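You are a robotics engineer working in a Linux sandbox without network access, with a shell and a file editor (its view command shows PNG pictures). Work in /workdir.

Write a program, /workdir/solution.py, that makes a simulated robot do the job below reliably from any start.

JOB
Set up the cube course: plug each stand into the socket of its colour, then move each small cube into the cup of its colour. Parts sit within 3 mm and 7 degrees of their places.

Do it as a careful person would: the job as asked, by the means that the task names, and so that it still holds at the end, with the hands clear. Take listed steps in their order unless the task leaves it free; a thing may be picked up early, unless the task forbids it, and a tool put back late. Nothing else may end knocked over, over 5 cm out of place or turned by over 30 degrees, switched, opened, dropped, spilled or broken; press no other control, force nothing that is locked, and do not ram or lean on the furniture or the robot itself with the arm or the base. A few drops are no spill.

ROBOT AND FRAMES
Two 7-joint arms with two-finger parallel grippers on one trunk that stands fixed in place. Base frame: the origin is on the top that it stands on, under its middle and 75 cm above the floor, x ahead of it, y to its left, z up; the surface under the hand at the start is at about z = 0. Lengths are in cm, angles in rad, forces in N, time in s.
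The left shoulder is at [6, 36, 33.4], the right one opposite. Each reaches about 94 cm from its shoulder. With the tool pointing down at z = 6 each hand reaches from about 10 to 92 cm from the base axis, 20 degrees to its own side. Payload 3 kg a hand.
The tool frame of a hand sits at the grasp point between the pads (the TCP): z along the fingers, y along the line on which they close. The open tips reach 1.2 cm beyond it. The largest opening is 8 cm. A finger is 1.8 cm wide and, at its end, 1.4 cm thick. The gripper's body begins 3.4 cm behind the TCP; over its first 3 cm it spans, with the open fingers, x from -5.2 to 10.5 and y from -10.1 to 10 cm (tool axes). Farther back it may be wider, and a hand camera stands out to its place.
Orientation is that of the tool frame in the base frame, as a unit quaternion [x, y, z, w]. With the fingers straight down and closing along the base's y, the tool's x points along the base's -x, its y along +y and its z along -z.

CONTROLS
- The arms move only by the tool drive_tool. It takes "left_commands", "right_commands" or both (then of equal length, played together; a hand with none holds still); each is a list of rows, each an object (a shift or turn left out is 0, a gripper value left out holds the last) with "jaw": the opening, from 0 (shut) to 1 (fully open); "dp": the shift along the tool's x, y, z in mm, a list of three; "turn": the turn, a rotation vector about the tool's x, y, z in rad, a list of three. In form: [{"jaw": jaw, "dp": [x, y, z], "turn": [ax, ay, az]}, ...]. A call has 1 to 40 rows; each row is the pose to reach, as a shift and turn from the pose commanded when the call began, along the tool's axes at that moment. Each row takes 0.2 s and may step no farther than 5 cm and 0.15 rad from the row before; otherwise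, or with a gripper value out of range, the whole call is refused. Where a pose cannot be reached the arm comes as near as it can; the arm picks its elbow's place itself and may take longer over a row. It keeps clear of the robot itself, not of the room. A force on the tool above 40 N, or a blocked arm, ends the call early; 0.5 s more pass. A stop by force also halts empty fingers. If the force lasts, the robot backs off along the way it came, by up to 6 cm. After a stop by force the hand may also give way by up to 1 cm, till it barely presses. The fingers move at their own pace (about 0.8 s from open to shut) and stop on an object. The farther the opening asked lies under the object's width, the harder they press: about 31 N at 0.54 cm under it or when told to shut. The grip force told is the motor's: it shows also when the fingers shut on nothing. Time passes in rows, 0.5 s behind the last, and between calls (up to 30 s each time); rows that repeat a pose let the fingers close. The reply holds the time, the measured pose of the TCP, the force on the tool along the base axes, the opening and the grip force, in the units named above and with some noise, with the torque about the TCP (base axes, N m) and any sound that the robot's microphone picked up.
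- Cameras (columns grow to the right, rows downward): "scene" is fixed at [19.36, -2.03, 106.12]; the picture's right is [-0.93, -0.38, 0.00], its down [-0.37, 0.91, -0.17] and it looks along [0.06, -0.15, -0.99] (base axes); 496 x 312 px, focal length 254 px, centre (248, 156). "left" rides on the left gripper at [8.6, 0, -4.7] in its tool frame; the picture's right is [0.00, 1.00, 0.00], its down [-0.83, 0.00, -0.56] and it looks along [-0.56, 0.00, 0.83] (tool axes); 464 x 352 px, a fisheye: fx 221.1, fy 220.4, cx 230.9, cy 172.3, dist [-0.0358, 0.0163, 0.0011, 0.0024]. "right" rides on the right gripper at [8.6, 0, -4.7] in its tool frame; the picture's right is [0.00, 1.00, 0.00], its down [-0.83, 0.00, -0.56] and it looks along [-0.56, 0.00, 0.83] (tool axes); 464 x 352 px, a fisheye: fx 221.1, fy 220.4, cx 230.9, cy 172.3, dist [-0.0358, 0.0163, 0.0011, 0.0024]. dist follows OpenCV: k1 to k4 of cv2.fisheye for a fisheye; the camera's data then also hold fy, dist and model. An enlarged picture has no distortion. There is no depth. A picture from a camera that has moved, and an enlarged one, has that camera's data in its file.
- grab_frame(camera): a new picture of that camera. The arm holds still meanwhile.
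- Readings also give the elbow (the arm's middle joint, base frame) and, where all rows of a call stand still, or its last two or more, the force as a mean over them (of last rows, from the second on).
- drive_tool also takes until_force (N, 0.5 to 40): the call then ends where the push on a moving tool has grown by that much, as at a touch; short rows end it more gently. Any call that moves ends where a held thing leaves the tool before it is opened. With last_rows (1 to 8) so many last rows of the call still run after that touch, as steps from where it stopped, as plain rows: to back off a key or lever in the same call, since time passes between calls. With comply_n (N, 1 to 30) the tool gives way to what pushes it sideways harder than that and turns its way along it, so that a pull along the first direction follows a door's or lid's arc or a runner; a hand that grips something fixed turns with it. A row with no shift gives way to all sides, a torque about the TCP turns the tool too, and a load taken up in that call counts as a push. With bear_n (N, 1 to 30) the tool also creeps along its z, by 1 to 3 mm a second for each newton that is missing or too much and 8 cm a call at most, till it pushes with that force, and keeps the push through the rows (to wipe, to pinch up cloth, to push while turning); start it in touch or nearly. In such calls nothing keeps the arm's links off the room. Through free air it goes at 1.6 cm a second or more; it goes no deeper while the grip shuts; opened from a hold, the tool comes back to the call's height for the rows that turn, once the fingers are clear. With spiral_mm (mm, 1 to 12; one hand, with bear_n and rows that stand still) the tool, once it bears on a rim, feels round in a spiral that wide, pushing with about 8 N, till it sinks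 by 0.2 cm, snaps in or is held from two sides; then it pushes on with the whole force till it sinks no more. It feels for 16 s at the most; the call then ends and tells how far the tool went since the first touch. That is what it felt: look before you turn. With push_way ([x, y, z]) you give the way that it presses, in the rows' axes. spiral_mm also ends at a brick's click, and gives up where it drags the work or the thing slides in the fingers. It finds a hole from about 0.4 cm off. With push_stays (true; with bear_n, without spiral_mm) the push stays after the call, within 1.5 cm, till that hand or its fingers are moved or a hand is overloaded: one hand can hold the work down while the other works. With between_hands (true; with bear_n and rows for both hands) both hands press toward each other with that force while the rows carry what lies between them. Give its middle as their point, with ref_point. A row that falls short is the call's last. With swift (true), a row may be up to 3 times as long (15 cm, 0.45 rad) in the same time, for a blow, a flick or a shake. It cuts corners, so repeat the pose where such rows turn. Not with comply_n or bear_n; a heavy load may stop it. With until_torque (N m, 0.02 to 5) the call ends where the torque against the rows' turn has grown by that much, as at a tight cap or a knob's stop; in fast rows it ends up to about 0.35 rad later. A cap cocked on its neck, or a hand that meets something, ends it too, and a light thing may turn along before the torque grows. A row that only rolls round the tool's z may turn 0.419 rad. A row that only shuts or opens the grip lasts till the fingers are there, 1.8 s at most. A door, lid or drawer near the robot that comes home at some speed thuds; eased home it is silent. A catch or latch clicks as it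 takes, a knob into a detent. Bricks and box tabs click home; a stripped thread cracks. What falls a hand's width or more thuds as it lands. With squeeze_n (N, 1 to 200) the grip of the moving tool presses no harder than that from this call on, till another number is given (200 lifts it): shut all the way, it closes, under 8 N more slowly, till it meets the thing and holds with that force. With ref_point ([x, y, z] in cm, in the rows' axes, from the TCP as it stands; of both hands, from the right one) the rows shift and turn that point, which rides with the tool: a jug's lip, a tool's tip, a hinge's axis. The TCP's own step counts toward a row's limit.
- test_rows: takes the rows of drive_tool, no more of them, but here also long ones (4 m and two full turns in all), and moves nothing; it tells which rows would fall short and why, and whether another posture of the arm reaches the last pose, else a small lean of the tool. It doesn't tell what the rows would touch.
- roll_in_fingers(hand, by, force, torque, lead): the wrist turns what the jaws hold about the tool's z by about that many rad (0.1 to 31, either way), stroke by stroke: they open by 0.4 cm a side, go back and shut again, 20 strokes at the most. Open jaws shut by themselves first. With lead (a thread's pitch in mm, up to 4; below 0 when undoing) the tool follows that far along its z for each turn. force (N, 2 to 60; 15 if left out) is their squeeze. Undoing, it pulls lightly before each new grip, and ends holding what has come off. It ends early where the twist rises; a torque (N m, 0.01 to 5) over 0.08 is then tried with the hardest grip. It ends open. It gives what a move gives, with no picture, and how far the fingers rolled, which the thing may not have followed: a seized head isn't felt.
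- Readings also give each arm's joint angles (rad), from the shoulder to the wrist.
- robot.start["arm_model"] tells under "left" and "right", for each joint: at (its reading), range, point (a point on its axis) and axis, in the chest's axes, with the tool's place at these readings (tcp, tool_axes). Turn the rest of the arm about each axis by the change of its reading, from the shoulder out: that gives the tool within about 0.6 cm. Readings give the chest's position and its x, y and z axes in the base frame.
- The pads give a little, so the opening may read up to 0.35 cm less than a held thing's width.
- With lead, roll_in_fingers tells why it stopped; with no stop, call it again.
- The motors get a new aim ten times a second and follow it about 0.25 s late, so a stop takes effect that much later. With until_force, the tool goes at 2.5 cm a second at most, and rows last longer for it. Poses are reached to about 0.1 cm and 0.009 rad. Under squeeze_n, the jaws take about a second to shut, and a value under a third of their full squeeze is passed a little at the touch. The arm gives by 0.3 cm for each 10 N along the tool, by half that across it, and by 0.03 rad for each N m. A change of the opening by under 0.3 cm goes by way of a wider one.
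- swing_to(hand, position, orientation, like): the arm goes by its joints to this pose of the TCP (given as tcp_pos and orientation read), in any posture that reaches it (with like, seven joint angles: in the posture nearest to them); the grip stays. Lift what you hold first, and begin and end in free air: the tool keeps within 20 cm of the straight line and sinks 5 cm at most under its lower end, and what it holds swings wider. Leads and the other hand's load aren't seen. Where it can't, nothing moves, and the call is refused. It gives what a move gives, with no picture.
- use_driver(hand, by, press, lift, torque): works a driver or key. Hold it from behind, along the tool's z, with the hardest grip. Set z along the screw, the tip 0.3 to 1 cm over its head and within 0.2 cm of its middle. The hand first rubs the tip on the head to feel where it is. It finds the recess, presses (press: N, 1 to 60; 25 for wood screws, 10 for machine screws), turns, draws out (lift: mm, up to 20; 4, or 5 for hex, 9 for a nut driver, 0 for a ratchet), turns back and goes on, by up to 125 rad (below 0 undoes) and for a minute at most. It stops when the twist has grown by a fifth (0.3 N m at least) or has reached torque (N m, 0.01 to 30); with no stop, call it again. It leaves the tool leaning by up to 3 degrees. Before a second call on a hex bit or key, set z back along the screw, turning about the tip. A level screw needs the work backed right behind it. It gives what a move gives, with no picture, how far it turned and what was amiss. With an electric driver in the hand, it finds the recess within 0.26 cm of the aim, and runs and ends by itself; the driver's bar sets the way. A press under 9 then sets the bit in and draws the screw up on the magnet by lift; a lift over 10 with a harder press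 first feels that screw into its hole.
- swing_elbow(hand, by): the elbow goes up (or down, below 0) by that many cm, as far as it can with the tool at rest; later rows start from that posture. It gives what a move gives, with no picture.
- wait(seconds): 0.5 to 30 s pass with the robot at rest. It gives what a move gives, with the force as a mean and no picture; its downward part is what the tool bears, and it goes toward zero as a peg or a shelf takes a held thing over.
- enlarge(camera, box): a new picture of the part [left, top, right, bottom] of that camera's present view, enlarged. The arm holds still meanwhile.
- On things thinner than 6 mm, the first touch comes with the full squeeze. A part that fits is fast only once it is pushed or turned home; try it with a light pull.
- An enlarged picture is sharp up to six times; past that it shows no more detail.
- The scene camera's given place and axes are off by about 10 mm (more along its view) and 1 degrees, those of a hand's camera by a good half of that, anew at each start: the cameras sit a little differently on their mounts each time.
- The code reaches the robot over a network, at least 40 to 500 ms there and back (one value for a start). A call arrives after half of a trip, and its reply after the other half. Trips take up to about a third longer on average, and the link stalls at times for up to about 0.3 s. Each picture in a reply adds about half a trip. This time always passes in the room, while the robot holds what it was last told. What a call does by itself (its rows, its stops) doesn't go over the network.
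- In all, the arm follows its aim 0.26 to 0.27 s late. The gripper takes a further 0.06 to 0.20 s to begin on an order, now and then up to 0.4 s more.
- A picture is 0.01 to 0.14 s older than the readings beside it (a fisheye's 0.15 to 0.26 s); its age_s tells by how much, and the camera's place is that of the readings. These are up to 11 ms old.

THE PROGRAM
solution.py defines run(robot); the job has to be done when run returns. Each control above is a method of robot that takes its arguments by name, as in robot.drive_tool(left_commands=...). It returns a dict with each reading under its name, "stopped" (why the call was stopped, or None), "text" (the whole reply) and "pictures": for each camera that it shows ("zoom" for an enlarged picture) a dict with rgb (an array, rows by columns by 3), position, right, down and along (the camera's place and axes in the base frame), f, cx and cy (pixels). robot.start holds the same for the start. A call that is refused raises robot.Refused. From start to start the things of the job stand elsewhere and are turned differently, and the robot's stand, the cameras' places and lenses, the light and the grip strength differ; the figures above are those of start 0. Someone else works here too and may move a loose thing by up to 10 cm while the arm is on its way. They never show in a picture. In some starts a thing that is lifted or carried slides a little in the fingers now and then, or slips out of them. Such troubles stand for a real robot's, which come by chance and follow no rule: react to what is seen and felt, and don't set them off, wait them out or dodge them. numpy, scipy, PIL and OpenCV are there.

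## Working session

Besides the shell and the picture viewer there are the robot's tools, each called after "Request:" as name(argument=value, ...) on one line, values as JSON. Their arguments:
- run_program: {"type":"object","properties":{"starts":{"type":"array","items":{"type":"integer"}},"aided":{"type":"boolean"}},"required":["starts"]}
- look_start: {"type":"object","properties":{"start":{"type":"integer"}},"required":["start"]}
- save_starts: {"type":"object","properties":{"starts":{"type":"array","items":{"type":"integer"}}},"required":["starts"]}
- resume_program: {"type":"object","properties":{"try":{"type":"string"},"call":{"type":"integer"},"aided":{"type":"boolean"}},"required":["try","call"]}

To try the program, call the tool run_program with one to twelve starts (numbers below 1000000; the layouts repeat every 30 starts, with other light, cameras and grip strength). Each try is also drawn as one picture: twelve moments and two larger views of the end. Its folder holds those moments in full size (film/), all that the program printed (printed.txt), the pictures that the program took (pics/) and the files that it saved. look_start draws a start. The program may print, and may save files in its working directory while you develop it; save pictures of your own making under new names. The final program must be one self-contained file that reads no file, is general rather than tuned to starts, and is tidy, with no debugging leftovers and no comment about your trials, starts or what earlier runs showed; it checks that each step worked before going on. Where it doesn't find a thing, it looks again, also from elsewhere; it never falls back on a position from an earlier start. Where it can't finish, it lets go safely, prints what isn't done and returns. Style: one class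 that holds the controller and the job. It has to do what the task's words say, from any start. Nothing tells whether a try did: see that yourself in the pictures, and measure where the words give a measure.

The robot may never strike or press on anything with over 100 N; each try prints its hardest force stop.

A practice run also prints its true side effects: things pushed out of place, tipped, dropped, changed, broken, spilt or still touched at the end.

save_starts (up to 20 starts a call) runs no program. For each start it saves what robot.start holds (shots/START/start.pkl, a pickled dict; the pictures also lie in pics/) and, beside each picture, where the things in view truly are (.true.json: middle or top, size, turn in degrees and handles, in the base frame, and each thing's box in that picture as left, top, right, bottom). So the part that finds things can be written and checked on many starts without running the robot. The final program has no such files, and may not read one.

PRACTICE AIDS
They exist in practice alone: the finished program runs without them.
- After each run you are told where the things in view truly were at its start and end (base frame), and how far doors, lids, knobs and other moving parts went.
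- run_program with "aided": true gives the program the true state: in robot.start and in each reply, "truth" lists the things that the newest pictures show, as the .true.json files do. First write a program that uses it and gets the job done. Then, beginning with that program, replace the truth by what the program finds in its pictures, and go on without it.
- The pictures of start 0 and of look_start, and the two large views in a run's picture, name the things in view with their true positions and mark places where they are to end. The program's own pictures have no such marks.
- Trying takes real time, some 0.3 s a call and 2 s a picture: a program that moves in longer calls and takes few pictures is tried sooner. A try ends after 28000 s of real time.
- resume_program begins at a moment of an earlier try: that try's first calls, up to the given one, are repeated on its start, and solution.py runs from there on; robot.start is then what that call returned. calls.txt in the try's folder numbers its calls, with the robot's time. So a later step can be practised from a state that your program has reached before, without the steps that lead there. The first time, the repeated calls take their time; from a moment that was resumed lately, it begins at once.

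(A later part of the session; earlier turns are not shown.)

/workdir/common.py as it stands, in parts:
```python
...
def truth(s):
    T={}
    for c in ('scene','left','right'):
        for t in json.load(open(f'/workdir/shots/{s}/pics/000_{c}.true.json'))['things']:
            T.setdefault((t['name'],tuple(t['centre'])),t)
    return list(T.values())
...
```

```bash
cd /workdir && ls && cat p1_geo.py
```

```text
base.py
common.py
e1.py
e2.py
e3.py
e4.py
e5.py
fit0.py
m1.py
m1b.py
m2.py
m2b.py
mont.py
p1_geo.py
p2_vis.py
pics
runs
sheet.py
shots
solution.py
start0
v
"""Sets up the cube course: the stands go into their sockets, then the cubes into their cups.

Things are found by fitting their known shapes to the colour outlines in the hand cameras'
pictures; each camera is first calibrated on the course plate. One arm works at a time while the
other is parked. Lengths are in cm, poses are 4 x 4 matrices in the base frame.
"""
import itertools
from types import SimpleNamespace as Record

import cv2
import numpy as np
from scipy.ndimage import gaussian_filter1d
from scipy.spatial.transform import Rotation

# ---------------------------------------------------------------------------------- the parts

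COLOURS = ("red", "green", "yellow", "blue", "white")
STANDS = [(colour, "stand") for colour in ("blue", "yellow", "green", "red")]
CUBES = [(colour, "cube") for colour in ("white", "red", "green", "yellow", "blue")]
PLATE = ("course", "plate")

CUBE, CUP, CUP_HEIGHT, CUP_DEPTH = 4.0, 4.7, 1.4, 1.0
PLATE_SIZE, PLATE_TOP, SOCKET_TOP, WHITE_CUP_TOP = (15.0, 22.0), 1.2, 2.6, 2.4
SOCKET_PLAY, SOCKET_WALL, CHAMFER, BEVEL = 0.04, 0.34, 0.14, 0.04
PLACES = {"blue": (0.0, 0.0), "red": (-4.4, 7.6), "green": (4.4, 7.6),
          "yellow": (4.4, -7.6), "white": (-4.4, -7.6)}
PEGS = {"red": [(-0.8, -1.4), (0.8, -1.4), (0.8, 1.4), (-0.8, 1.4)],
        "green": [(-1.0, -1.5), (1.0, -0.8), (1.0, 0.8), (-1.0, 1.5)],
        "yellow": [(0.0, -1.8), (1.2, 0.0), (0.0, 1.8), (-1.2, 0.0)],
        "blue": [(-1.1, -1.1), (1.1, -1.1), (1.1, 1.1), (-1.1, 1.1)]}
STAND_HEIGHT = {"red": 4.8, "green": 6.0, "yellow": 7.2, "blue": 8.4}
PEG_PERIOD = {"red": 180, "green": 360, "yellow": 180, "blue": 90}

# ---------------------------------------------------------------------------------- the robot

DOWN = np.diag([-1.0, 1.0, -1.0])
MAX_OPENING, FINGER_GAP, HOVER = 8.0, 0.65, 6.0
ARMS = {
    "left": Record(shoulder=np.array([6.0, 36.0, 33.4]), side=1,
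                   ready=[0.85, -0.05, 0.0, 2.2, 0.0, 0.9, -0.5],
                   parked=[0.2, -0.5, 0.0, 2.45, 0.0, 1.2, -0.5]),
    "right": Record(shoulder=np.array([6.0, -36.0, 33.4]), side=-1,
                    ready=[-0.1, -0.3, 0.0, 2.45, 0.0, 1.0, -0.7],
                    parked=[0.4, -0.3, -1.35, 2.05, -0.3, 1.1, -0.8]),
}
HAND_BODY = [((-2.1, -10.2, -6.0), (2.1, 10.2, -3.4)),
             ((-3.1, -10.2, -10.6), (3.1, 10.2, -6.0)),
             ((-5.2, -1.6, -8.0), (-2.0, 1.6, -4.1)),
             ((7.0, -1.5, -8.0), (10.7, 1.5, -4.3)),
             ((2.0, -0.8, -10.0), (7.0, 0.8, -6.0)),
             ((-6.0, -6.0, -26.0), (6.0, 6.0, -10.6))]
CLUTTER_TOP = 2.5
WORK_AREA = np.array([[8.0, -72.0], [78.0, 36.0]])

# A solid has eight corners: a ring of four below and the same ring above.
FACES = np.array([(3, 2, 1, 0), (4, 5, 6, 7), (0, 1, 5, 4), (1, 2, 6, 5), (2, 3, 7, 6), (3, 0, 4, 7)])
EDGES = [(a, b, [f for f, face in enumerate(FACES) if a in face and b in face])
         for a, b in itertools.combinations(range(8), 2)
         if sum(a in face and b in face for face in FACES) == 2]


# ---------------------------------------------------------------------------------- geometry

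def frame(position=(0, 0, 0), rotation=np.eye(3)):
    pose = np.eye(4)
    pose[:3, :3], pose[:3, 3] = rotation, position
    return pose


def turn(axis, degrees):
    return Rotation.from_euler(axis, degrees, degrees=True).as_matrix()


def spin(degrees):
    return frame(rotation=turn("z", degrees))


def rotvec(rotation):
    return Rotation.from_matrix(rotation[:3, :3]).as_rotvec()


def from_rotvec(vector):
    return Rotation.from_rotvec(vector).as_matrix()


def apply(pose, points):
    return points @ pose[:3, :3].T + pose[:3, 3]


def raised(pose, height):
    return frame((0, 0, height)) @ pose


def unit(vectors):
    return vectors / (np.linalg.norm(vectors, axis=-1, keepdims=True) + 1e-12)


def wrap(degrees):
    return (degrees + 180) % 360 - 180


def gap(a, b):
    """Distance and angle (degrees) between two poses."""
    return (np.linalg.norm(a[:3, 3] - b[:3, 3]),
            np.degrees(np.linalg.norm(rotvec(a[:3, :3].T @ b[:3, :3]))))


def yaw_of(rotation):
    """The part of a rotation that is about the vertical, in degrees."""
    return np.degrees(np.arctan2(rotation[1, 0] - rotation[0, 1], rotation[0, 0] + rotation[1, 1]))


def tilt_of(pose):
    return np.degrees(np.arccos(np.clip(pose[2, 2], -1, 1)))


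def lean_of(tool):
    return 180 - tilt_of(tool)


def levelled(pose):
    """Drops a tilt so small that it is only noise."""
    return frame(pose[:3, 3], turn("z", yaw_of(pose))) if tilt_of(pose) < 2.5 else pose


def square(side):
    return np.array([(-1, -1), (1, -1), (1, 1), (-1, 1)]) * np.asarray(side) / 2


def grown(outline, margin):
    sides = np.roll(outline, -1, 0) - outline
    normals = unit(np.c_[sides[:, 1], -sides[:, 0]])
    before = np.roll(normals, 1, 0)
    return outline + margin * (normals + before) / (1 + (normals * before).sum(1))[:, None]


def prism(outline, bottom, top):
    return np.r_[np.c_[outline, np.ones(4) * bottom], np.c_[outline, np.ones(4) * top]]


def block(low, high):
    low, high = np.asarray(low), np.asarray(high)
    return prism(square(high[:2] - low[:2]) + (low[:2] + high[:2]) / 2, low[2], high[2])


def face_planes(solids):
    """Outward normals and offsets of the six faces of each solid."""
    quads = solids[:, FACES]
    normals = unit(np.cross(quads[:, :, 2] - quads[:, :, 0], quads[:, :, 3] - quads[:, :, 1]))
    return normals, (normals * quads.mean(2)).sum(-1)


def ray_depths(solids, origin, rays):
    """For each ray and solid, the multiple of the ray at which it enters (inf if it misses)."""
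    normals, offsets = face_planes(solids)
    slope = np.einsum("sfk,rk->rsf", normals, rays)
    reach = (offsets - normals @ origin) / np.where(abs(slope) < 1e-9, 1e-9, slope)
    enter = np.where(slope < 0, reach, -np.inf).max(2)
    leave = np.where(slope >= 0, reach, np.inf).min(2)
    return np.where((enter < leave) & (leave > 0), enter, np.inf)


def surface_points(solid, step):
    points = []
    for a, b, c, d in solid[FACES]:
        u = np.linspace(0, 1, int(np.linalg.norm(b - a) / step) + 2)[:, None, None]
        v = np.linspace(0, 1, int(np.linalg.norm(d - a) / step) + 2)[None, :, None]
        points.append(((a + u * (b - a)) * (1 - v) + (d + u * (c - d)) * v).reshape(-1, 3))
    return np.concatenate(points)


def make_shape(parts, uncoloured=()):
    """Prepares (colour, solid) parts for outline fitting and for clearance checks."""
    solids = np.array([solid for _, solid in parts])
    points, tangents, owners, faces = [], [], [], []
    for (index, solid), (a, b, adjacent) in itertools.product(enumerate(solids), EDGES):
        side = solid[b] - solid[a]
        length = np.linalg.norm(side)
        for along in np.linspace(0.2, length - 0.2, int(length / 0.25)) if length > 0.8 else ():
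            points.append(solid[a] + side * along / length)
            tangents.append(side / length)
            owners.append(index)
            faces.append(adjacent)
    skins = [surface_points(solid, 1.2) for solid in solids]
    return Record(solids=solids, colours=np.array([COLOURS.index(c) for c, _ in parts]),
                  points=np.array(points), tangents=np.array(tangents),
                  owners=np.array(owners), faces=np.array(faces),
                  core=np.concatenate([0.75 * s + 0.25 * s.mean(0) for s in skins]),
                  cloud=np.concatenate([surface_points(s, 0.7) for s in [*solids, *uncoloured]]))


def plate_shape():
    """Origin: under the middle of the plate."""
    parts = [("white", prism(square(CUP) + PLACES["white"], PLATE_TOP + BEVEL, WHITE_CUP_TOP - 2 * BEVEL))]
    for colour, peg in PEGS.items():
        hole = grown(np.array(peg), SOCKET_PLAY) + PLACES[colour]
        rim = grown(hole, SOCKET_WALL)
        tops = np.repeat([SOCKET_TOP - BEVEL, SOCKET_TOP - BEVEL - CHAMFER], 2)
        for i in range(4):
            wall = [rim[i - 1], rim[i], hole[i], hole[i - 1]]
            parts.append((colour, prism(wall, PLATE_TOP + BEVEL, tops)))
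    return make_shape(parts, [prism(square(PLATE_SIZE), PLATE_TOP - 0.1, PLATE_TOP)])


def stand_shape(colour):
    """Origin: the middle of the cup's rim, with the peg along -z."""
    return make_shape([(colour, prism(square(CUP + BEVEL / 2), BEVEL - CUP_HEIGHT, -BEVEL)),
                       (colour, prism(PEGS[colour], BEVEL - STAND_HEIGHT[colour], BEVEL - CUP_HEIGHT))])


def cube_shape(colour):
    """Origin: the middle of the top face."""
    return make_shape([(colour, prism(square(CUBE - BEVEL / 2), BEVEL / 4 - CUBE, -BEVEL / 4))])


SHAPES = {PLATE: plate_shape(), **{name: stand_shape(name[0]) for name in STANDS},
          **{name: cube_shape(name[0]) for name in CUBES}}


def width_of(name):
    return CUBE if name in CUBES else CUP


def height_of(name):
    return CUBE if name in CUBES else STAND_HEIGHT[name[0]]


def period_of(name):
    """The turn (degrees) about its axis after which a thing looks the same."""
    return 90 if name in CUBES else PEG_PERIOD[name[0]]


def on_bench(name, rotation):
    """The pose with this rotation in which the thing rests at z = 0."""
    return frame((0, 0, -(SHAPES[name].solids @ rotation[2]).min()), rotation)


def resting_poses(name):
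    """The ways in which a thing can rest, each as a list over its turns about the vertical."""
    ways = [(np.eye(3), period_of(name), 10)]
    if name in STANDS:
        ways.append((turn("y", 180), period_of(name), 15))
        for side in range(0, period_of(name), 90):
            peg = np.array(PEGS[name[0]]) @ turn("z", side)[0, :2]
            slope = np.arctan2(CUP / 2 - peg.max(), height_of(name) - CUP_HEIGHT)
            ways.append((turn("y", 90 - np.degrees(slope)) @ turn("z", side), 360, 12))
    return [[on_bench(name, turn("z", yaw) @ rotation) for yaw in range(0, span, step)]
            for rotation, span, step in ways]


def finger_boxes(opening):
    """(low, high) corners of boxes round both fingers, in the tool frame."""
    steps = [(0.9, 0.0, 1.4, -0.6, 1.2), (1.0, 0.1, 2.0, -1.6, -0.6), (1.1, 0.5, 2.7, -3.4, -1.6)]
    boxes = []
    for half, inner, outer, back, front in steps:
        boxes.append(((-half, opening / 2 + inner, back), (half, opening / 2 + outer, front)))
        boxes.append(((-half, -opening / 2 - outer, back), (half, -opening / 2 - inner, front)))
    return boxes


def box_distance(boxes, pose, points):
    """The least distance from boxes that ride on a pose to a cloud of points."""
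    local = (points - pose[:3, 3]) @ pose[:3, :3]
    low, high = np.array(boxes).transpose(1, 0, 2)
    local = local[((local > low.min(0) - 3) & (local < high.max(0) + 3)).all(1), None]
    outside = np.maximum(np.maximum(low - local, local - high), 0)
    return np.sqrt((outside ** 2).sum(2).min(initial=9.0))


def lowest(boxes, pose):
    return (np.array(boxes) * pose[2, :3]).min(1).sum(1).min() + pose[2, 3]


def column(centre, radius, top):
    angle, z = np.meshgrid(np.radians(np.arange(0, 360, 8)), np.arange(0.0, top, 1.5))
    return np.c_[centre[0] + radius * np.cos(angle.ravel()),
                 centre[1] + radius * np.sin(angle.ravel()), z.ravel()]


ROBOT_FEET = np.concatenate([column((0, 0), 6.0, 30)] + [column(arm.shoulder, radius, top)
                            for arm in ARMS.values() for radius, top in ((10.0, 13), (7.0, 30))])


def wrist_of(hand, tool):
    """Roughly where the middle of the wrist lies for a pose of the tool."""
    axis = tool[:3, 2]
    flange = tool[:3, 3] - 20.7 * axis
    inward = ARMS[hand].shoulder - flange
    return flange + 8.8 * unit(inward - axis * (inward @ axis))


def heading_of(hand, tool):
    """The tool's yaw (degrees), unwrapped so as to lie within the travel of the last joint,
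    and how far that is from the middle of this travel."""
    x, y, _ = tool[:3, 3] - ARMS[hand].shoulder
    middle = np.degrees(np.arctan2(y, x)) - 45 * ARMS[hand].side
    twist = wrap(yaw_of(tool[:3, :3] @ DOWN) - middle)
    return middle + twist, twist


def strain(hand, tool):
    """A rough cost of a pose for an arm: infinite where it can't be reached."""
    stretch = np.linalg.norm(wrist_of(hand, tool) - ARMS[hand].shoulder)
    twist = abs(heading_of(hand, tool)[1])
    if not 21.5 < stretch < 71.0 or twist > 155:
        return np.inf
    return (twist / 110) ** 2 + max(stretch - 68, 25 - stretch, 0) / 3 + (lean_of(tool) / 15) ** 1.5


def between(hand, start, end, shares):
    """Poses on the way from start to end that turn the way the wrist can follow."""
    yaws = [heading_of(hand, pose)[0] for pose in (start, end)]
    if gap(start, end)[1] < 25:
        yaws[1] = yaws[0] + wrap(yaws[1] - yaws[0])
    leans = [rotvec(turn("z", -yaw) @ pose[:3, :3] @ DOWN) for yaw, pose in zip(yaws, (start, end))]
    return [frame(start[:3, 3] + share * (end[:3, 3] - start[:3, 3]),
                  turn("z", yaws[0] + share * (yaws[1] - yaws[0]))
                  @ from_rotvec(leans[0] + share * (leans[1] - leans[0])) @ DOWN) for share in shares]
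```

```bash
cd /workdir && cat p2_vis.py
```

```text
# ---------------------------------------------------------------------------------- vision

def ramp(values, zero, one):
    return np.clip((values - zero) / (one - zero), 0, 1)


def colour_maps(rgb):
    """How well each pixel matches each of COLOURS, a dark plate and a bare bench or mat (0 to 1)."""
    hue, saturation, value = cv2.split(cv2.cvtColor(rgb / 255, cv2.COLOR_RGB2HSV))
    value = value / max(np.percentile(value, 85), 0.05)

    def near(centre, full, none):
        return ramp(abs(wrap(hue - centre)), none, full)

    def typical(values, where, usual):
        return np.median(values[where]) if where.mean() > 0.03 else usual

    wood = near(28, 8, 13) * ramp(saturation, 0.2, 0.3) * ramp(saturation, 0.75, 0.65)
    wood_saturation = np.clip(typical(saturation, wood > 0.9, 0.48), 0.36, 0.55)
    bluish = near(203, 17, 25) * ramp(saturation, 0.35, 0.48)
    blueness = hue - 40 * saturation
    mat = np.clip(typical(blueness, (bluish > 0.9) & (blueness < 161), 157), 152, 159)
    lit = ramp(value, 0.08, 0.16)
    return np.dstack([near(0, 10, 17) * ramp(saturation, 0.4, 0.52) * lit,
                      near(128, 27, 45) * ramp(saturation, 0.27, 0.4) * lit,
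                      near(52, 12, 17) * ramp(saturation - wood_saturation, 0.03, 0.17) * lit,
                      bluish * ramp(blueness - mat, 4.5, 9) * lit,
                      ramp(saturation / wood_saturation, 0.75, 0.5) * ramp(value, 0.42, 0.55),
                      ramp(saturation, 0.45, 0.33) * ramp(value, 0.66, 0.54),
                      np.maximum(wood, bluish)]).astype(np.float32)


DARK, BARE = 5, 6


def make_view(picture, mount):
    """An enlarged (pinhole) picture, with the camera's pose corrected by its mount's error."""
    rgb = cv2.GaussianBlur(picture["rgb"].astype(np.float32), (0, 0), 0.7)
    nominal = camera_pose(picture)
    return Record(rgb=rgb, maps=colour_maps(rgb), size=np.array(rgb.shape[1::-1]), f=picture["f"],
                  centre=np.array([picture["cx"], picture["cy"]]),
                  nominal=nominal, pose=nominal @ mount, own=np.zeros((0, 8, 3)), things={})


def camera_pose(picture):
    axes = np.array([picture["right"], picture["down"], picture["along"]]).T
    return frame(picture["position"], Rotation.from_matrix(axes).as_matrix())


def project(view, points):
    local = (points - view.pose[:3, 3]) @ view.pose[:3, :3]
    return view.centre + view.f * local[..., :2] / np.maximum(local[..., 2:], 0.5)


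def rays_through(view, pixels):
    return np.c_[(pixels - view.centre) / view.f, np.ones(len(pixels))] @ view.pose[:3, :3].T


def at_height(view, pixel, z):
    ray = rays_through(view, np.array([pixel]))[0]
    return view.pose[:3, 3] + ray * (z - view.pose[2, 3]) / min(ray[2], -0.05)


def depth_of(view, points):
    return np.maximum((points - view.pose[:3, 3]) @ view.pose[:3, 2], 0.5)


def in_frame(view, pixels):
    return ((pixels > 4) & (pixels < view.size - 5)).all(-1)


def sample(image, pixels):
    pixels = pixels.astype(np.float32)
    return cv2.remap(image, pixels[..., 0], pixels[..., 1], cv2.INTER_LINEAR, borderMode=cv2.BORDER_REPLICATE)


def others_in(view, name):
    """The solids of the hand and of all other known things, with their colours (-1: none)."""
    solids, colours = [view.own], [np.full(len(view.own), -1)]
    for other, pose in view.things.items():
        if other != name:
            solids.append(apply(pose, SHAPES[other].solids))
            colours.append(SHAPES[other].colours)
    return np.concatenate(solids), np.concatenate(colours)


def outline(view, name, pose):
    """The points of a thing's outline that should show as colour edges, and their share of all."""
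    shape, eye = SHAPES[name], view.pose[:3, 3]
    solids = apply(pose, shape.solids)
    normals, offsets = face_planes(solids)
    facing = (normals @ eye > offsets)[shape.owners[:, None], shape.faces]
    index = np.flatnonzero(facing[:, 0] != facing[:, 1])
    points, owners = apply(pose, shape.points[index]), shape.owners[index]
    pixels, depths = project(view, points), depth_of(view, points)
    along = project(view, points + 0.05 * shape.tangents[index] @ pose[:3, :3].T) - pixels
    outward = unit(np.c_[along[:, 1], -along[:, 0]])
    outward *= np.sign((outward * (pixels - project(view, solids.mean(1))[owners])).sum(1))[:, None]
    rays = rays_through(view, pixels + 2 * outward)
    outer = np.isinf(ray_depths(solids, eye, rays)).all(1)
    keep = outer & in_frame(view, pixels)
    others, colours = others_in(view, name)
    if len(others):
        hits = ray_depths(others, eye, rays[keep])
        same = colours == shape.colours[owners[keep], None]
        keep[keep] = ~((hits < depths[keep, None]) | (same & np.isfinite(hits))).any(1)
    return Record(points=shape.points[index[keep]], colours=shape.colours[owners[keep]],
                  pixels=pixels[keep], outward=outward[keep], scale=view.f / depths[keep],
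                  share=keep.sum() / max(outer.sum(), 1))


def find_edges(view, line, reach):
    """For each outline point, the offset (px) of the best colour edge within reach (cm),
    and whether that edge is a clear one."""
    radius = np.ceil(np.clip(reach * np.median(line.scale), 2.5, 40))
    steps = np.arange(-radius - 3, radius + 3.1, 0.5)
    pixels = line.pixels[:, None] + steps[:, None] * line.outward[:, None]
    match = np.zeros(pixels.shape[:2])
    for colour in np.unique(line.colours):
        match[line.colours == colour] = sample(view.maps[..., colour], pixels[line.colours == colour])
    slope = 2 * np.linalg.norm(gaussian_filter1d(sample(view.rgb, pixels), 1.2, axis=1, order=1), axis=2)
    response = slope[:, 6:-6] * match[:, :-12] * (1 - 0.85 * match[:, 12:])
    best = (response / (1 + 0.5 * (steps[6:-6] / radius) ** 2)).argmax(1)
    rows = np.arange(len(best))
    before, peak, after = (slope[rows, best + 6 + k] for k in (-1, 0, 1))
    fine = np.clip((before - after) / np.minimum(before - 2 * peak + after, -1e-6) / 4, -0.5, 0.5)
    return steps[best + 6] + fine, response[rows, best] > 2.5


def fit(name, pose, views, spread, reaches=(0.6, 0.3, 0.15, 0.1), axes=np.eye(3), calibrate=False):
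    """Refines a pose on the outlines in the views. spread: how far it may be off (3 shifts, 3 turns,
    along the given axes). With calibrate, the common mount error of the views is refined too."""
    anchor, pose = pose, pose.copy()
    mount = np.linalg.inv(views[0].nominal) @ views[0].pose
    mount_spread = [1, 1, 1, 0.02, 0.02, 0.02] if calibrate else [1e-6] * 6
    prior = np.diag(1 / np.r_[spread, mount_spread])
    prior[:6, :6] = prior[:6, :6] @ np.kron(np.eye(2), axes.T)
    for reach in reaches:
        found = []
        for view in views:
            line = outline(view, name, pose)
            if len(line.points) > 5:
                offsets, clear = find_edges(view, line, reach)
                edge = line.pixels + offsets[:, None] * line.outward
                found.append((view, line, edge, clear * np.sqrt(25 / max(clear.sum(), 25))))
        for _ in range(4):
            drift = np.r_[pose[:3, 3] - anchor[:3, 3], rotvec(pose[:3, :3] @ anchor[:3, :3].T),
                          mount[:3, 3] * calibrate, rotvec(mount) * calibrate]
            rows, errors = [prior], [prior @ drift]
            for view, line, edge, weight in found:
                points, camera = apply(pose, line.points), view.pose[:3, :3]
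                pixels = project(view, points)
                error = ((pixels - edge) * line.outward).sum(1) / line.scale
                pull = np.c_[line.outward, -(line.outward * (pixels - view.centre)).sum(1) / view.f] @ camera.T
                noise = 0.01 + 0.4 / line.scale
                weight = weight / noise / np.sqrt(1 + (error / np.maximum(reach / 3, noise)) ** 2)
                rows.append(weight[:, None] * np.c_[pull, np.cross(points - pose[:3, 3], pull), -pull @ camera,
                                                    -np.cross(points - view.pose[:3, 3], pull) @ camera])
                errors.append(weight * error)
            rows = np.concatenate(rows)
            step = -np.linalg.solve(rows.T @ rows, rows.T @ np.concatenate(errors))
            pose = frame(pose[:3, 3] + step[:3], from_rotvec(step[3:6]) @ pose[:3, :3])
            if calibrate:
                mount = mount @ frame(step[6:9], from_rotvec(step[9:]))
                for view in views:
                    view.pose = view.nominal @ mount
    return pose


def agreement(view, name, pose, tolerance=0.05):
    """How well a picture bears out a pose (0 to 1), and the share of the outline that it can show."""
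    line = outline(view, name, pose)
    if len(line.points) < 8:
        return 0.0, 0.0
    offsets, clear = find_edges(view, line, 2 * tolerance + 0.1)
    score = np.mean(clear * np.exp(-(offsets / (0.8 + tolerance * line.scale)) ** 2 / 2))
    if name != PLATE:
        core = apply(pose, SHAPES[name].core)
        pixels, eye = project(view, core), view.pose[:3, 3]
        shown = in_frame(view, pixels)
        others = others_in(view, name)[0]
        if len(others):
            shown &= ray_depths(others, eye, core - eye).min(1) > 1
        if shown.any():
            score *= ramp(sample(view.maps[..., SHAPES[name].colours[0]], pixels[None, shown]).mean(), 0.4, 0.85)
    return score, line.share


def paint(size, corners):
    """A mask of the convex hulls of sets of pixels."""
    mask = np.zeros(tuple(size[::-1]), np.uint8)
    for pixels in np.clip(corners, -4000, 4000):
        cv2.fillConvexPoly(mask, cv2.convexHull(np.round(pixels * 16).astype(np.int32)), 1, shift=4)
    return mask


def guesses(view, name):
    """Rough poses of a thing, from matching its silhouettes to the unexplained blobs of its colour."""
    shape = SHAPES[name]
    match = view.maps[..., shape.colours[0]]
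    others, colours = others_in(view, name)
    explained = cv2.dilate(paint(view.size, project(view, others[colours == shape.colours[0]])), np.ones((5, 5))) > 0
    covered = paint(view.size, project(view, others)) > 0
    evidence = np.where(explained | (covered & (match < 0.5)), 0, 2 * match - 1).astype(np.float32)
    hand = paint(view.size, project(view, view.own)) > 0
    evidence[hand] = 0
    solid = cv2.morphologyEx((evidence > 0).astype(np.uint8), cv2.MORPH_OPEN, np.ones((5, 5)))
    _, _, stats, middles = cv2.connectedComponentsWithStats(solid)
    found = []
    for (left, top, width, height, area), middle in zip(stats[1:], middles[1:]):
        spot = at_height(view, middle, height_of(name) / 2)
        scale = view.f / depth_of(view, spot)
        if not 6 < area / scale ** 2 < 300 or (spot[:2] < WORK_AREA[0]).any() or (spot[:2] > WORK_AREA[1]).any():
            continue
        shrink, corner = 5 / scale, np.array([left, top]) - 8 * scale
        size = np.int32((np.array([width, height]) + 16 * scale) * shrink)
        patch = cv2.warpAffine(evidence, np.c_[np.eye(2) * shrink, -corner * shrink], tuple(size))
        for way in resting_poses(name):
            ranked = []
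            for rest in way:
                pose = frame(spot * (1, 1, 0)) @ rest
                pixels = project(view, apply(pose, shape.solids)) * shrink
                origin = pixels.min((0, 1)) - 4
                inside = paint(np.int32(np.minimum(pixels.max((0, 1)) - origin + 5, size)), pixels - origin)
                ring = cv2.dilate(inside, np.ones((7, 7))) - inside
                votes = (cv2.matchTemplate(patch, inside.astype(np.float32), cv2.TM_CCORR)
                         - cv2.matchTemplate(np.maximum(patch, 0), ring.astype(np.float32), cv2.TM_CCORR))
                _, best, _, where = cv2.minMaxLoc(votes)
                pixel = project(view, pose[:3, 3]) + (where - origin) / shrink + corner
                ranked.append((best / max(inside.sum(), 1), frame(at_height(view, pixel, pose[2, 3]), pose[:3, :3])))
            found.append(max(ranked, key=lambda guess: guess[0]))
    found.sort(key=lambda guess: -guess[0])
    return [pose for score, pose in found[:4] if score > max(0.3, found[0][0] - 0.3)]


def best_peg(name, pose, views):
    """Of the quarter turns that leave a stand's cup the same, the one that suits its peg."""
    def merit(candidate):
        results = [agreement(view, name, candidate, 0.03) for view in views]
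        return sum(score * share for score, share in results) / (sum(share for _, share in results) + 1e-6)

    options = [pose @ spin(angle) for angle in range(0, period_of(name), 90)]
    return max(options, key=lambda option: merit(option) + 0.01 * (option is options[0]))


def top_view(view, middle, half, z, per_cm):
    """Pixel places of a level square grid (rows along y, columns along x), and its points."""
    steps = np.arange(-half, half, 1 / per_cm)
    points = np.dstack([*np.meshgrid(middle[0] + steps, middle[1] + steps), np.full((len(steps),) * 2, z)])
    return project(view, points), points


def guess_plate(view):
    """A rough pose of the course plate, from its dark top and the places of its colours."""
    per_cm, half = 2, 14
    pixels, points = top_view(view, at_height(view, view.size / 2, 0), 34, SOCKET_TOP - 0.6, per_cm)
    maps = [sample(view.maps[..., k], pixels) * in_frame(view, pixels) for k in range(DARK + 1)]
    size, best = np.array([2 * half * per_cm + 1] * 2), (-np.inf, None)
    for yaw in range(0, 360, 4):
        def stencil(corners):
            mask = paint(size, [(corners @ turn("z", yaw)[:2, :2].T + half) * per_cm]).astype(np.float32)
            return mask / mask.sum()

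        stencils = [stencil(square(3.5) + PLACES[colour]) for colour in COLOURS]
        stencils.append(4 * stencil(square(PLATE_SIZE)) - 2 * stencil(square(PLATE_SIZE) * 1.15))
        votes = sum(np.minimum(cv2.matchTemplate(np.float32(m), s, cv2.TM_CCORR), 0.7 if k < DARK else 9)
                    for k, (m, s) in enumerate(zip(maps, stencils)))
        _, score, _, (col, row) = cv2.minMaxLoc(votes)
        if score > best[0]:
            best = score, frame(points[row + half * per_cm, col + half * per_cm] * (1, 1, 0), turn("z", yaw))
    return best[1]


def bare_spots(view, middle):
    """Points on the bench with nothing round them, the roomiest first."""
    per_cm = 4
    pixels, points = top_view(view, middle, 24, 0.0, per_cm)
    rgb = cv2.GaussianBlur(sample(view.rgb, pixels), (0, 0), 0.8)
    change = cv2.morphologyEx(rgb, cv2.MORPH_GRADIENT, np.ones((3, 3))).sum(2) / (rgb.sum(2) + 30)
    taken = paint(view.size, project(view, others_in(view, None)[0])).astype(np.float32)
    bare = (sample(view.maps[..., BARE], pixels) > 0.5) & (change < 0.11) & in_frame(view, pixels)
    bare &= sample(taken, pixels) < 0.5
    room = cv2.distanceTransform(np.pad(bare, 1).astype(np.uint8), cv2.DIST_L2, 5)[1:-1, 1:-1] / per_cm
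    spots = []
    while room.max() > 3.4 and len(spots) < 12:
        spots.append(points[np.unravel_index(room.argmax(), room.shape)])
        room[np.linalg.norm(points - spots[-1], axis=2) < 4] = 0
    return spots
```

```bash
cd /workdir; echo ------; cat base.py; echo ------; cat common.py; echo -----; cat sheet.py; echo ----; cat e4.py
```

```text
------
import numpy as np, cv2, pickle
from scipy.spatial.transform import Rotation as Rot
DOWN=np.diag([-1.,1.,-1.])
def Rz(a): return Rot.from_euler('z',a,degrees=True).as_matrix()
def Ry(a): return Rot.from_euler('y',a,degrees=True).as_matrix()
def Rx(a): return Rot.from_euler('x',a,degrees=True).as_matrix()
class B:
    def __init__(s,robot):
        s.r=robot; s.last=robot.start; s.n=0
        s.cmd={h:s.pose(h) for h in ('left','right')}
        s.shots=[]
    def pose(s,h): return np.array(s.last[h+'_tcp_pos'],float),Rot.from_quat(s.last[h+'_orientation']).as_matrix()
    def rows(s,h,p,R,step=4.,jaw=None,ang=0.13):
        p0,R0=s.cmd[h]; dp=R0.T@(np.array(p,float)-p0); rv=Rot.from_matrix(R0.T@R).as_rotvec()
        n=max(1,int(np.ceil(max(np.linalg.norm(dp)/step,np.linalg.norm(rv)/ang))))
        rows=[{'dp':list(dp*10*i/n),'turn':list(rv*i/n)} for i in range(1,n+1)]
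        if jaw is not None:
            for r in rows: r['jaw']=jaw
        return rows
    def go(s,h,p,R,step=4.,jaw=None,hold=1,**kw):
        rows=s.rows(h,p,R,step,jaw); rows+=[rows[-1]]*hold
        s.last=s.r.drive_tool(**{h+'_commands':rows},**kw)
        q,Q=s.pose(h); e=np.linalg.norm(q-p); ea=Rot.from_matrix(Q.T@R).magnitude()
        s.cmd[h]=(np.array(p,float),R) if not s.last['stopped'] and e<.5 and ea<.03 else (q,Q)
        print('go',h,np.round(p,2),'->',q,'ea %.3f'%ea,s.last['stopped'],s.last[h+'_joint angles'],'F',s.last[h+'_contact_force'],'w',s.last[h+'_grip_width'],'t',s.last['t'],list(s.last.get('pictures',{})))
        return s.last
    def snap(s,cam,box=None,tag=''):
        r=s.r.grab_frame(camera=cam) if box is None else s.r.enlarge(camera=cam,box=box)
        p=r['pictures'][cam if box is None else 'zoom']
        s.shots.append((tag,cam,p,{k:v for k,v in r.items() if k not in('pictures',)}))
        pickle.dump(s.shots,open('shots.pkl','wb'))
        return p
    def zoom_at(s,cam,P,half,tag=''):
        p,R=s.pose(cam); d=R.T@(np.array(P)-p)-np.array([8.6,0,-4.7])
        x,y,z=d[1],d@[-.827,0,-.562],d@[-.562,0,.827]
        r=np.hypot(x,y);th=np.arctan2(r,z);th*=1-.0358*th*th+.0163*th**4
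        u,v=231+221*x/r*th,172+221*y/r*th; h=221*half/np.linalg.norm(d)
        box=[int(max(0,u-h)),int(max(0,v-h)),int(min(464,u+h)),int(min(352,v+h))]
        return s.snap(cam,box,tag)
    def look(s,h,P,dist,yaw,lean):
        R=Rz(yaw)@Ry(lean)@DOWN
        c=np.array(P)-dist*(R@np.array([-.562,0,.827]))
        s.go(h,c-R@np.array([8.6,0,-4.7]),R,hold=3)
    def test(s,h,poses):
        p0,R0=s.cmd[h]
        return s.r.test_rows(**{h+'_commands':[{'dp':list(10*R0.T@(np.array(t)-p0)),'turn':list(Rot.from_matrix(R0.T@R).as_rotvec())} for t,R in poses]})
------
import pickle,json,numpy as np,cv2
def load(s): return pickle.load(open(f'/workdir/shots/{s}/start.pkl','rb'))
def truth(s):
    T={}
    for c in ('scene','left','right'):
        for t in json.load(open(f'/workdir/shots/{s}/pics/000_{c}.true.json'))['things']:
            T.setdefault((t['name'],tuple(t['centre'])),t)
    return list(T.values())
def project(p,P):
    P=np.asarray(P,float); d=P-np.asarray(p['position'])
    x=d@np.asarray(p['right']);y=d@np.asarray(p['down']);z=d@np.asarray(p['along'])
    if p.get('model')=='fisheye':
        r=np.hypot(x,y);th=np.arctan2(r,z);k=p['dist']
        td=th*(1+k[0]*th**2+k[1]*th**4+k[2]*th**6+k[3]*th**8);s=td/np.maximum(r,1e-9)
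        return np.stack([p['cx']+p['f']*x*s,p['cy']+p['fy']*y*s],-1)
    return np.stack([p['cx']+p['f']*x/z,p['cy']+p.get('fy',p['f'])*y/z],-1)
def ortho(p,x0,x1,y0,y1,z,ppc):
    X,Y=np.meshgrid(np.arange(x1,x0,-1/ppc),np.arange(y1,y0,-1/ppc),indexing='ij')
    uv=project(p,np.stack([X,Y,np.full_like(X,z)],-1)).astype(np.float32)
    return cv2.remap(p['rgb'],uv[...,0],uv[...,1],cv2.INTER_CUBIC)
-----
import sys,pickle,numpy as np,cv2
def sheet(ims,out,cols=3,W=600):
    ims=[cv2.resize(i,(W,int(W*i.shape[0]/i.shape[1])),interpolation=cv2.INTER_CUBIC) for i in ims]
    rows=[]
    for k in range(0,len(ims),cols):
        r=ims[k:k+cols];h=max(i.shape[0] for i in r)
        r=[cv2.copyMakeBorder(i,0,h-i.shape[0],0,0,0) for i in r]+[np.zeros((h,W,3),np.uint8)]*(cols-len(r))
        rows.append(np.hstack(r))
    cv2.imwrite(out,np.vstack(rows)[:,:,::-1])
if __name__=='__main__':
    S=pickle.load(open(sys.argv[1]+'/shots.pkl','rb'))
    idx=eval(sys.argv[2]) if len(sys.argv)>2 else range(len(S))
    sheet([S[i][2]['rgb'] for i in idx],'v/s.png',int(sys.argv[3]) if len(sys.argv)>3 else 3,int(sys.argv[4]) if len(sys.argv)>4 else 600)
----
def fk(m,q):
    R=np.eye(3);t=np.zeros(3)
    for a,p,d in zip(m['axis'],m['point'],np.array(q)-m['at']):
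        r=Rot.from_rotvec(np.array(a)/np.linalg.norm(a)*d).as_matrix();t=t+R@(p-r@p);R=R@r
    return R@m['tcp']+t+[0,0,33.4],R@np.array(m['tool_axes']).T
def run(robot):
    b=B(robot);m=robot.start['arm_model']['right']
    b.go('right',[40,-75,35],Rz(-45)@DOWN)
    b.go('left',[35,-15,22],Rz(-90)@DOWN)
    for t in ([9,0,12],[12,0,30],[6,-3,20]):
        print(t,b.test('left',[([20,0,t[2]],Rz(-170)@DOWN),(t,Rz(-170)@DOWN)])['text'][:110])
    for q in ([0.4,-0.5,-1.4,2.0,-0.5,1.1,-0.8],[0.4,-0.1,-1.5,2.0,-0.1,1.1,-0.8],[-0.2,-0.5,-0.8,2.1,-0.4,1.4,-0.8],[-1.2,0.2,0,1.9,0,1.05,-0.8],[-1.7,0.3,0.6,1.9,0,1.05,-0.8]):
        p,R=fk(m,q)
        try: b.last=robot.swing_to(hand='right',position=list(p),orientation=list(Rot.from_matrix(R).as_quat()),like=q)
        except robot.Refused as e: print('refused',e);continue
        print(q,p.round(1),R[:,2].round(2),b.last['right_joint angles'],b.last['t'])
        t=[19.6,-30.1,5]
        for lean in (0,-15):
          o=[]
          for y in (0,-90,-179):
            R=Rz(y)@Ry(lean)@DOWN
            r=b.test('left',[([35,-15,22],R),([t[0],t[1],t[2]+6],R),(t,R)])
            o.append(r['text'].split('row ')[-1][:56].replace('the arm would meet ','').split(' and')[0] if 'short' in r['text'] else 'ok')
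          print('  ',lean,o)
    b.snap('scene')
    R=Rz(-90)@DOWN
    b.go('left',[36.25,-19.85,14],R,jaw=.8,hold=2);b.snap('left',[110,130,350,352])
    b.go('left',[36.25,-19.85,8.7],R,until_force=5)
    b.go('left',[36.25,-19.85,8.7],R,jaw=0,hold=0);print(b.last['text'].split('right_tcp')[0])
    b.go('left',[36.25,-19.85,15],R,hold=2);b.snap('left',[110,130,350,352])
    b.go('left',[24.05,-22.45,14],R,hold=2);b.snap('left',[110,100,350,340])
    b.go('left',[24.15,-22.45,11.2],R,hold=2)
    b.go('left',[24.15,-22.45,9.0],R,until_force=8);print(b.last['text'])
    b.snap('left',[110,100,350,340])
    b.go('left',*b.cmd['left'],jaw=.8,hold=0)
    b.go('left',[24.05,-22.45,15],R,hold=2);b.snap('left',[110,100,350,340])
```

```bash
cd /workdir && ls start0 start0/pics shots/0 shots/0/pics runs runs/005* runs/007*; python3 -c "
from common import *
for t in truth(2): print(t)
" | cut -c1-330 | head -50; nproc; python3 -c "import cv2,scipy,numpy,sys;print(cv2.__version__,scipy.__version__,numpy.__version__,sys.version)"
```

```text
runs:
002_start1
004_start2
005_start2
006_start8
007_start8
008_start8

runs/005_start2:
calls.txt
film
film.png
pics
printed.txt
shots.pkl
solution.py

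runs/007_start8:
calls.txt
film
film.png
pics
printed.txt
shots.pkl
solution.py

shots/0:
pics
start.pkl

shots/0/pics:
000_left.json
000_left.png
000_left.true.json
000_right.json
000_right.png
000_right.true.json
000_scene.json
000_scene.png
000_scene.true.json

start0:
pics

start0/pics:
000_left.json
000_left.png
000_right.json
000_right.png
000_scene.json
000_scene.png
{'name': 'small cube', 'centre': [48.9, -40.8, 2.0], 'size': [4.0, 4.0, 4.0], 'yaw': -15.0, 'tilt': 0, 'foot_top_z': [0.0, 4.0], 'box': [306, 91, 323, 111]}
{'name': 'cube stand', 'centre': [44.4, -7.1, 1.8], 'size': [4.7, 4.7, 4.8], 'yaw': -25.0, 'tilt': 60, 'foot_top_z': [-1.4, 5.1], 'box': [189, 118, 211, 138]}
{'name': 'small cube', 'centre': [53.3, -33.5, 2.0], 'size': [4.0, 4.0, 4.0], 'yaw': 33.0, 'tilt': 0, 'foot_top_z': [0.0, 4.0], 'box': [277, 79, 297, 102]}
{'name': 'cube stand', 'centre': [43.5, -21.3, 4.8], 'size': [4.7, 4.7, 8.4], 'yaw': -90.0, 'tilt': 0, 'foot_top_z': [0.6, 9.0], 'box': [241, 109, 261, 132]}
{'name': 'small blue cube', 'centre': [27.5, -5.0, 2.2], 'size': [4.0, 4.0, 4.0], 'yaw': 142.0, 'tilt': 0, 'foot_top_z': [0.2, 4.2], 'box': [189, 178, 211, 199]}
{'name': 'cube stand', 'centre': [43.5, -27.7, 3.6], 'size': [4.7, 4.7, 6.0], 'yaw': 180.0, 'tilt': 0, 'foot_top_z': [0.6, 6.6], 'box': [264, 109, 284, 130]}
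{'name': 'small cube', 'centre': [53.1, -8.8, 2.0], 'size': [4.0, 4.0, 4.0], 'yaw': 162.0, 'tilt': 0, 'foot_top_z': [0.0, 4.0], 'box': [195, 91, 212, 111]}
{'name': 'cube stand', 'centre': [43.5, -34.1, 4.2], 'size': [4.7, 4.7, 7.2], 'yaw': 0.0, 'tilt': 0, 'foot_top_z': [0.6, 7.8], 'box': [287, 105, 308, 128]}
{'name': 'small cube', 'centre': [51.4, -49.0, 2.0], 'size': [4.0, 4.0, 4.0], 'yaw': 132.0, 'tilt': 0, 'foot_top_z': [0.0, 4.0], 'box': [329, 79, 351, 101]}
{'name': 'white jumper wire', 'centre': [52.1, -2.1, 0.3], 'corners': [[59.7, -1.7, 0.4], [59.1, -1.3, 0.4], [47.3, -3.7, 0.3], [46.7, -6.4, 0.1]], 'top_z': 0.5}
{'name': 'black jumper wire', 'centre': [52.3, -2.0, 0.3], 'corners': [[60.2, -1.2, 0.3], [58.9, -0.7, 0.3], [47.7, -4.2, 0.3], [47.2, -7.5, 0.1]], 'top_z': 0.4}
{'name': 'spare ribbon cable', 'centre': [51.5, -1.2, 0.3], 'corners': [[59.8, -0.3, 0.3], [59.8, -0.3, 0.3], [45.0, -6.2, 0.1], [45.0, -6.2, 0.1]], 'top_z': 0.4, 'box': [171, 87, 191, 128]}
{'name': 'four-way jumper socket', 'centre': [60.7, -0.5, 0.3], 'size': [1.8, 1.0, 0.3], 'yaw': -10.0, 'tilt': 0, 'foot_top_z': [0.2, 0.4]}
{'name': 'cube tray', 'centre': [32.0, -45.0, 1.0], 'size': [15.0, 11.0, 2.0], 'yaw': -86.0, 'tilt': 0, 'foot_top_z': [0.0, 2.0], 'box': [309, 132, 370, 179]}
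{'name': 'link wire', 'centre': [75.2, -14.9, 1.7], 'corners': [[80.6, -14.7, 1.4], [77.2, -12.0, 0.7], [71.1, -16.2, 1.7], [76.5, -17.8, 1.4]], 'top_z': 4.0}
{'name': 'stand holder', 'centre': [43.5, -24.5, 0.7], 'size': [24.4, 5.4, 1.4], 'yaw': -90.0, 'tilt': 0, 'foot_top_z': [0.0, 1.4], 'box': [219, 115, 304, 142]}
2
4.12.0 1.16.1 2.3.5 3.13.15 (main, Aug  5 2026, 12:25:43) [GCC 15.3.0]
```

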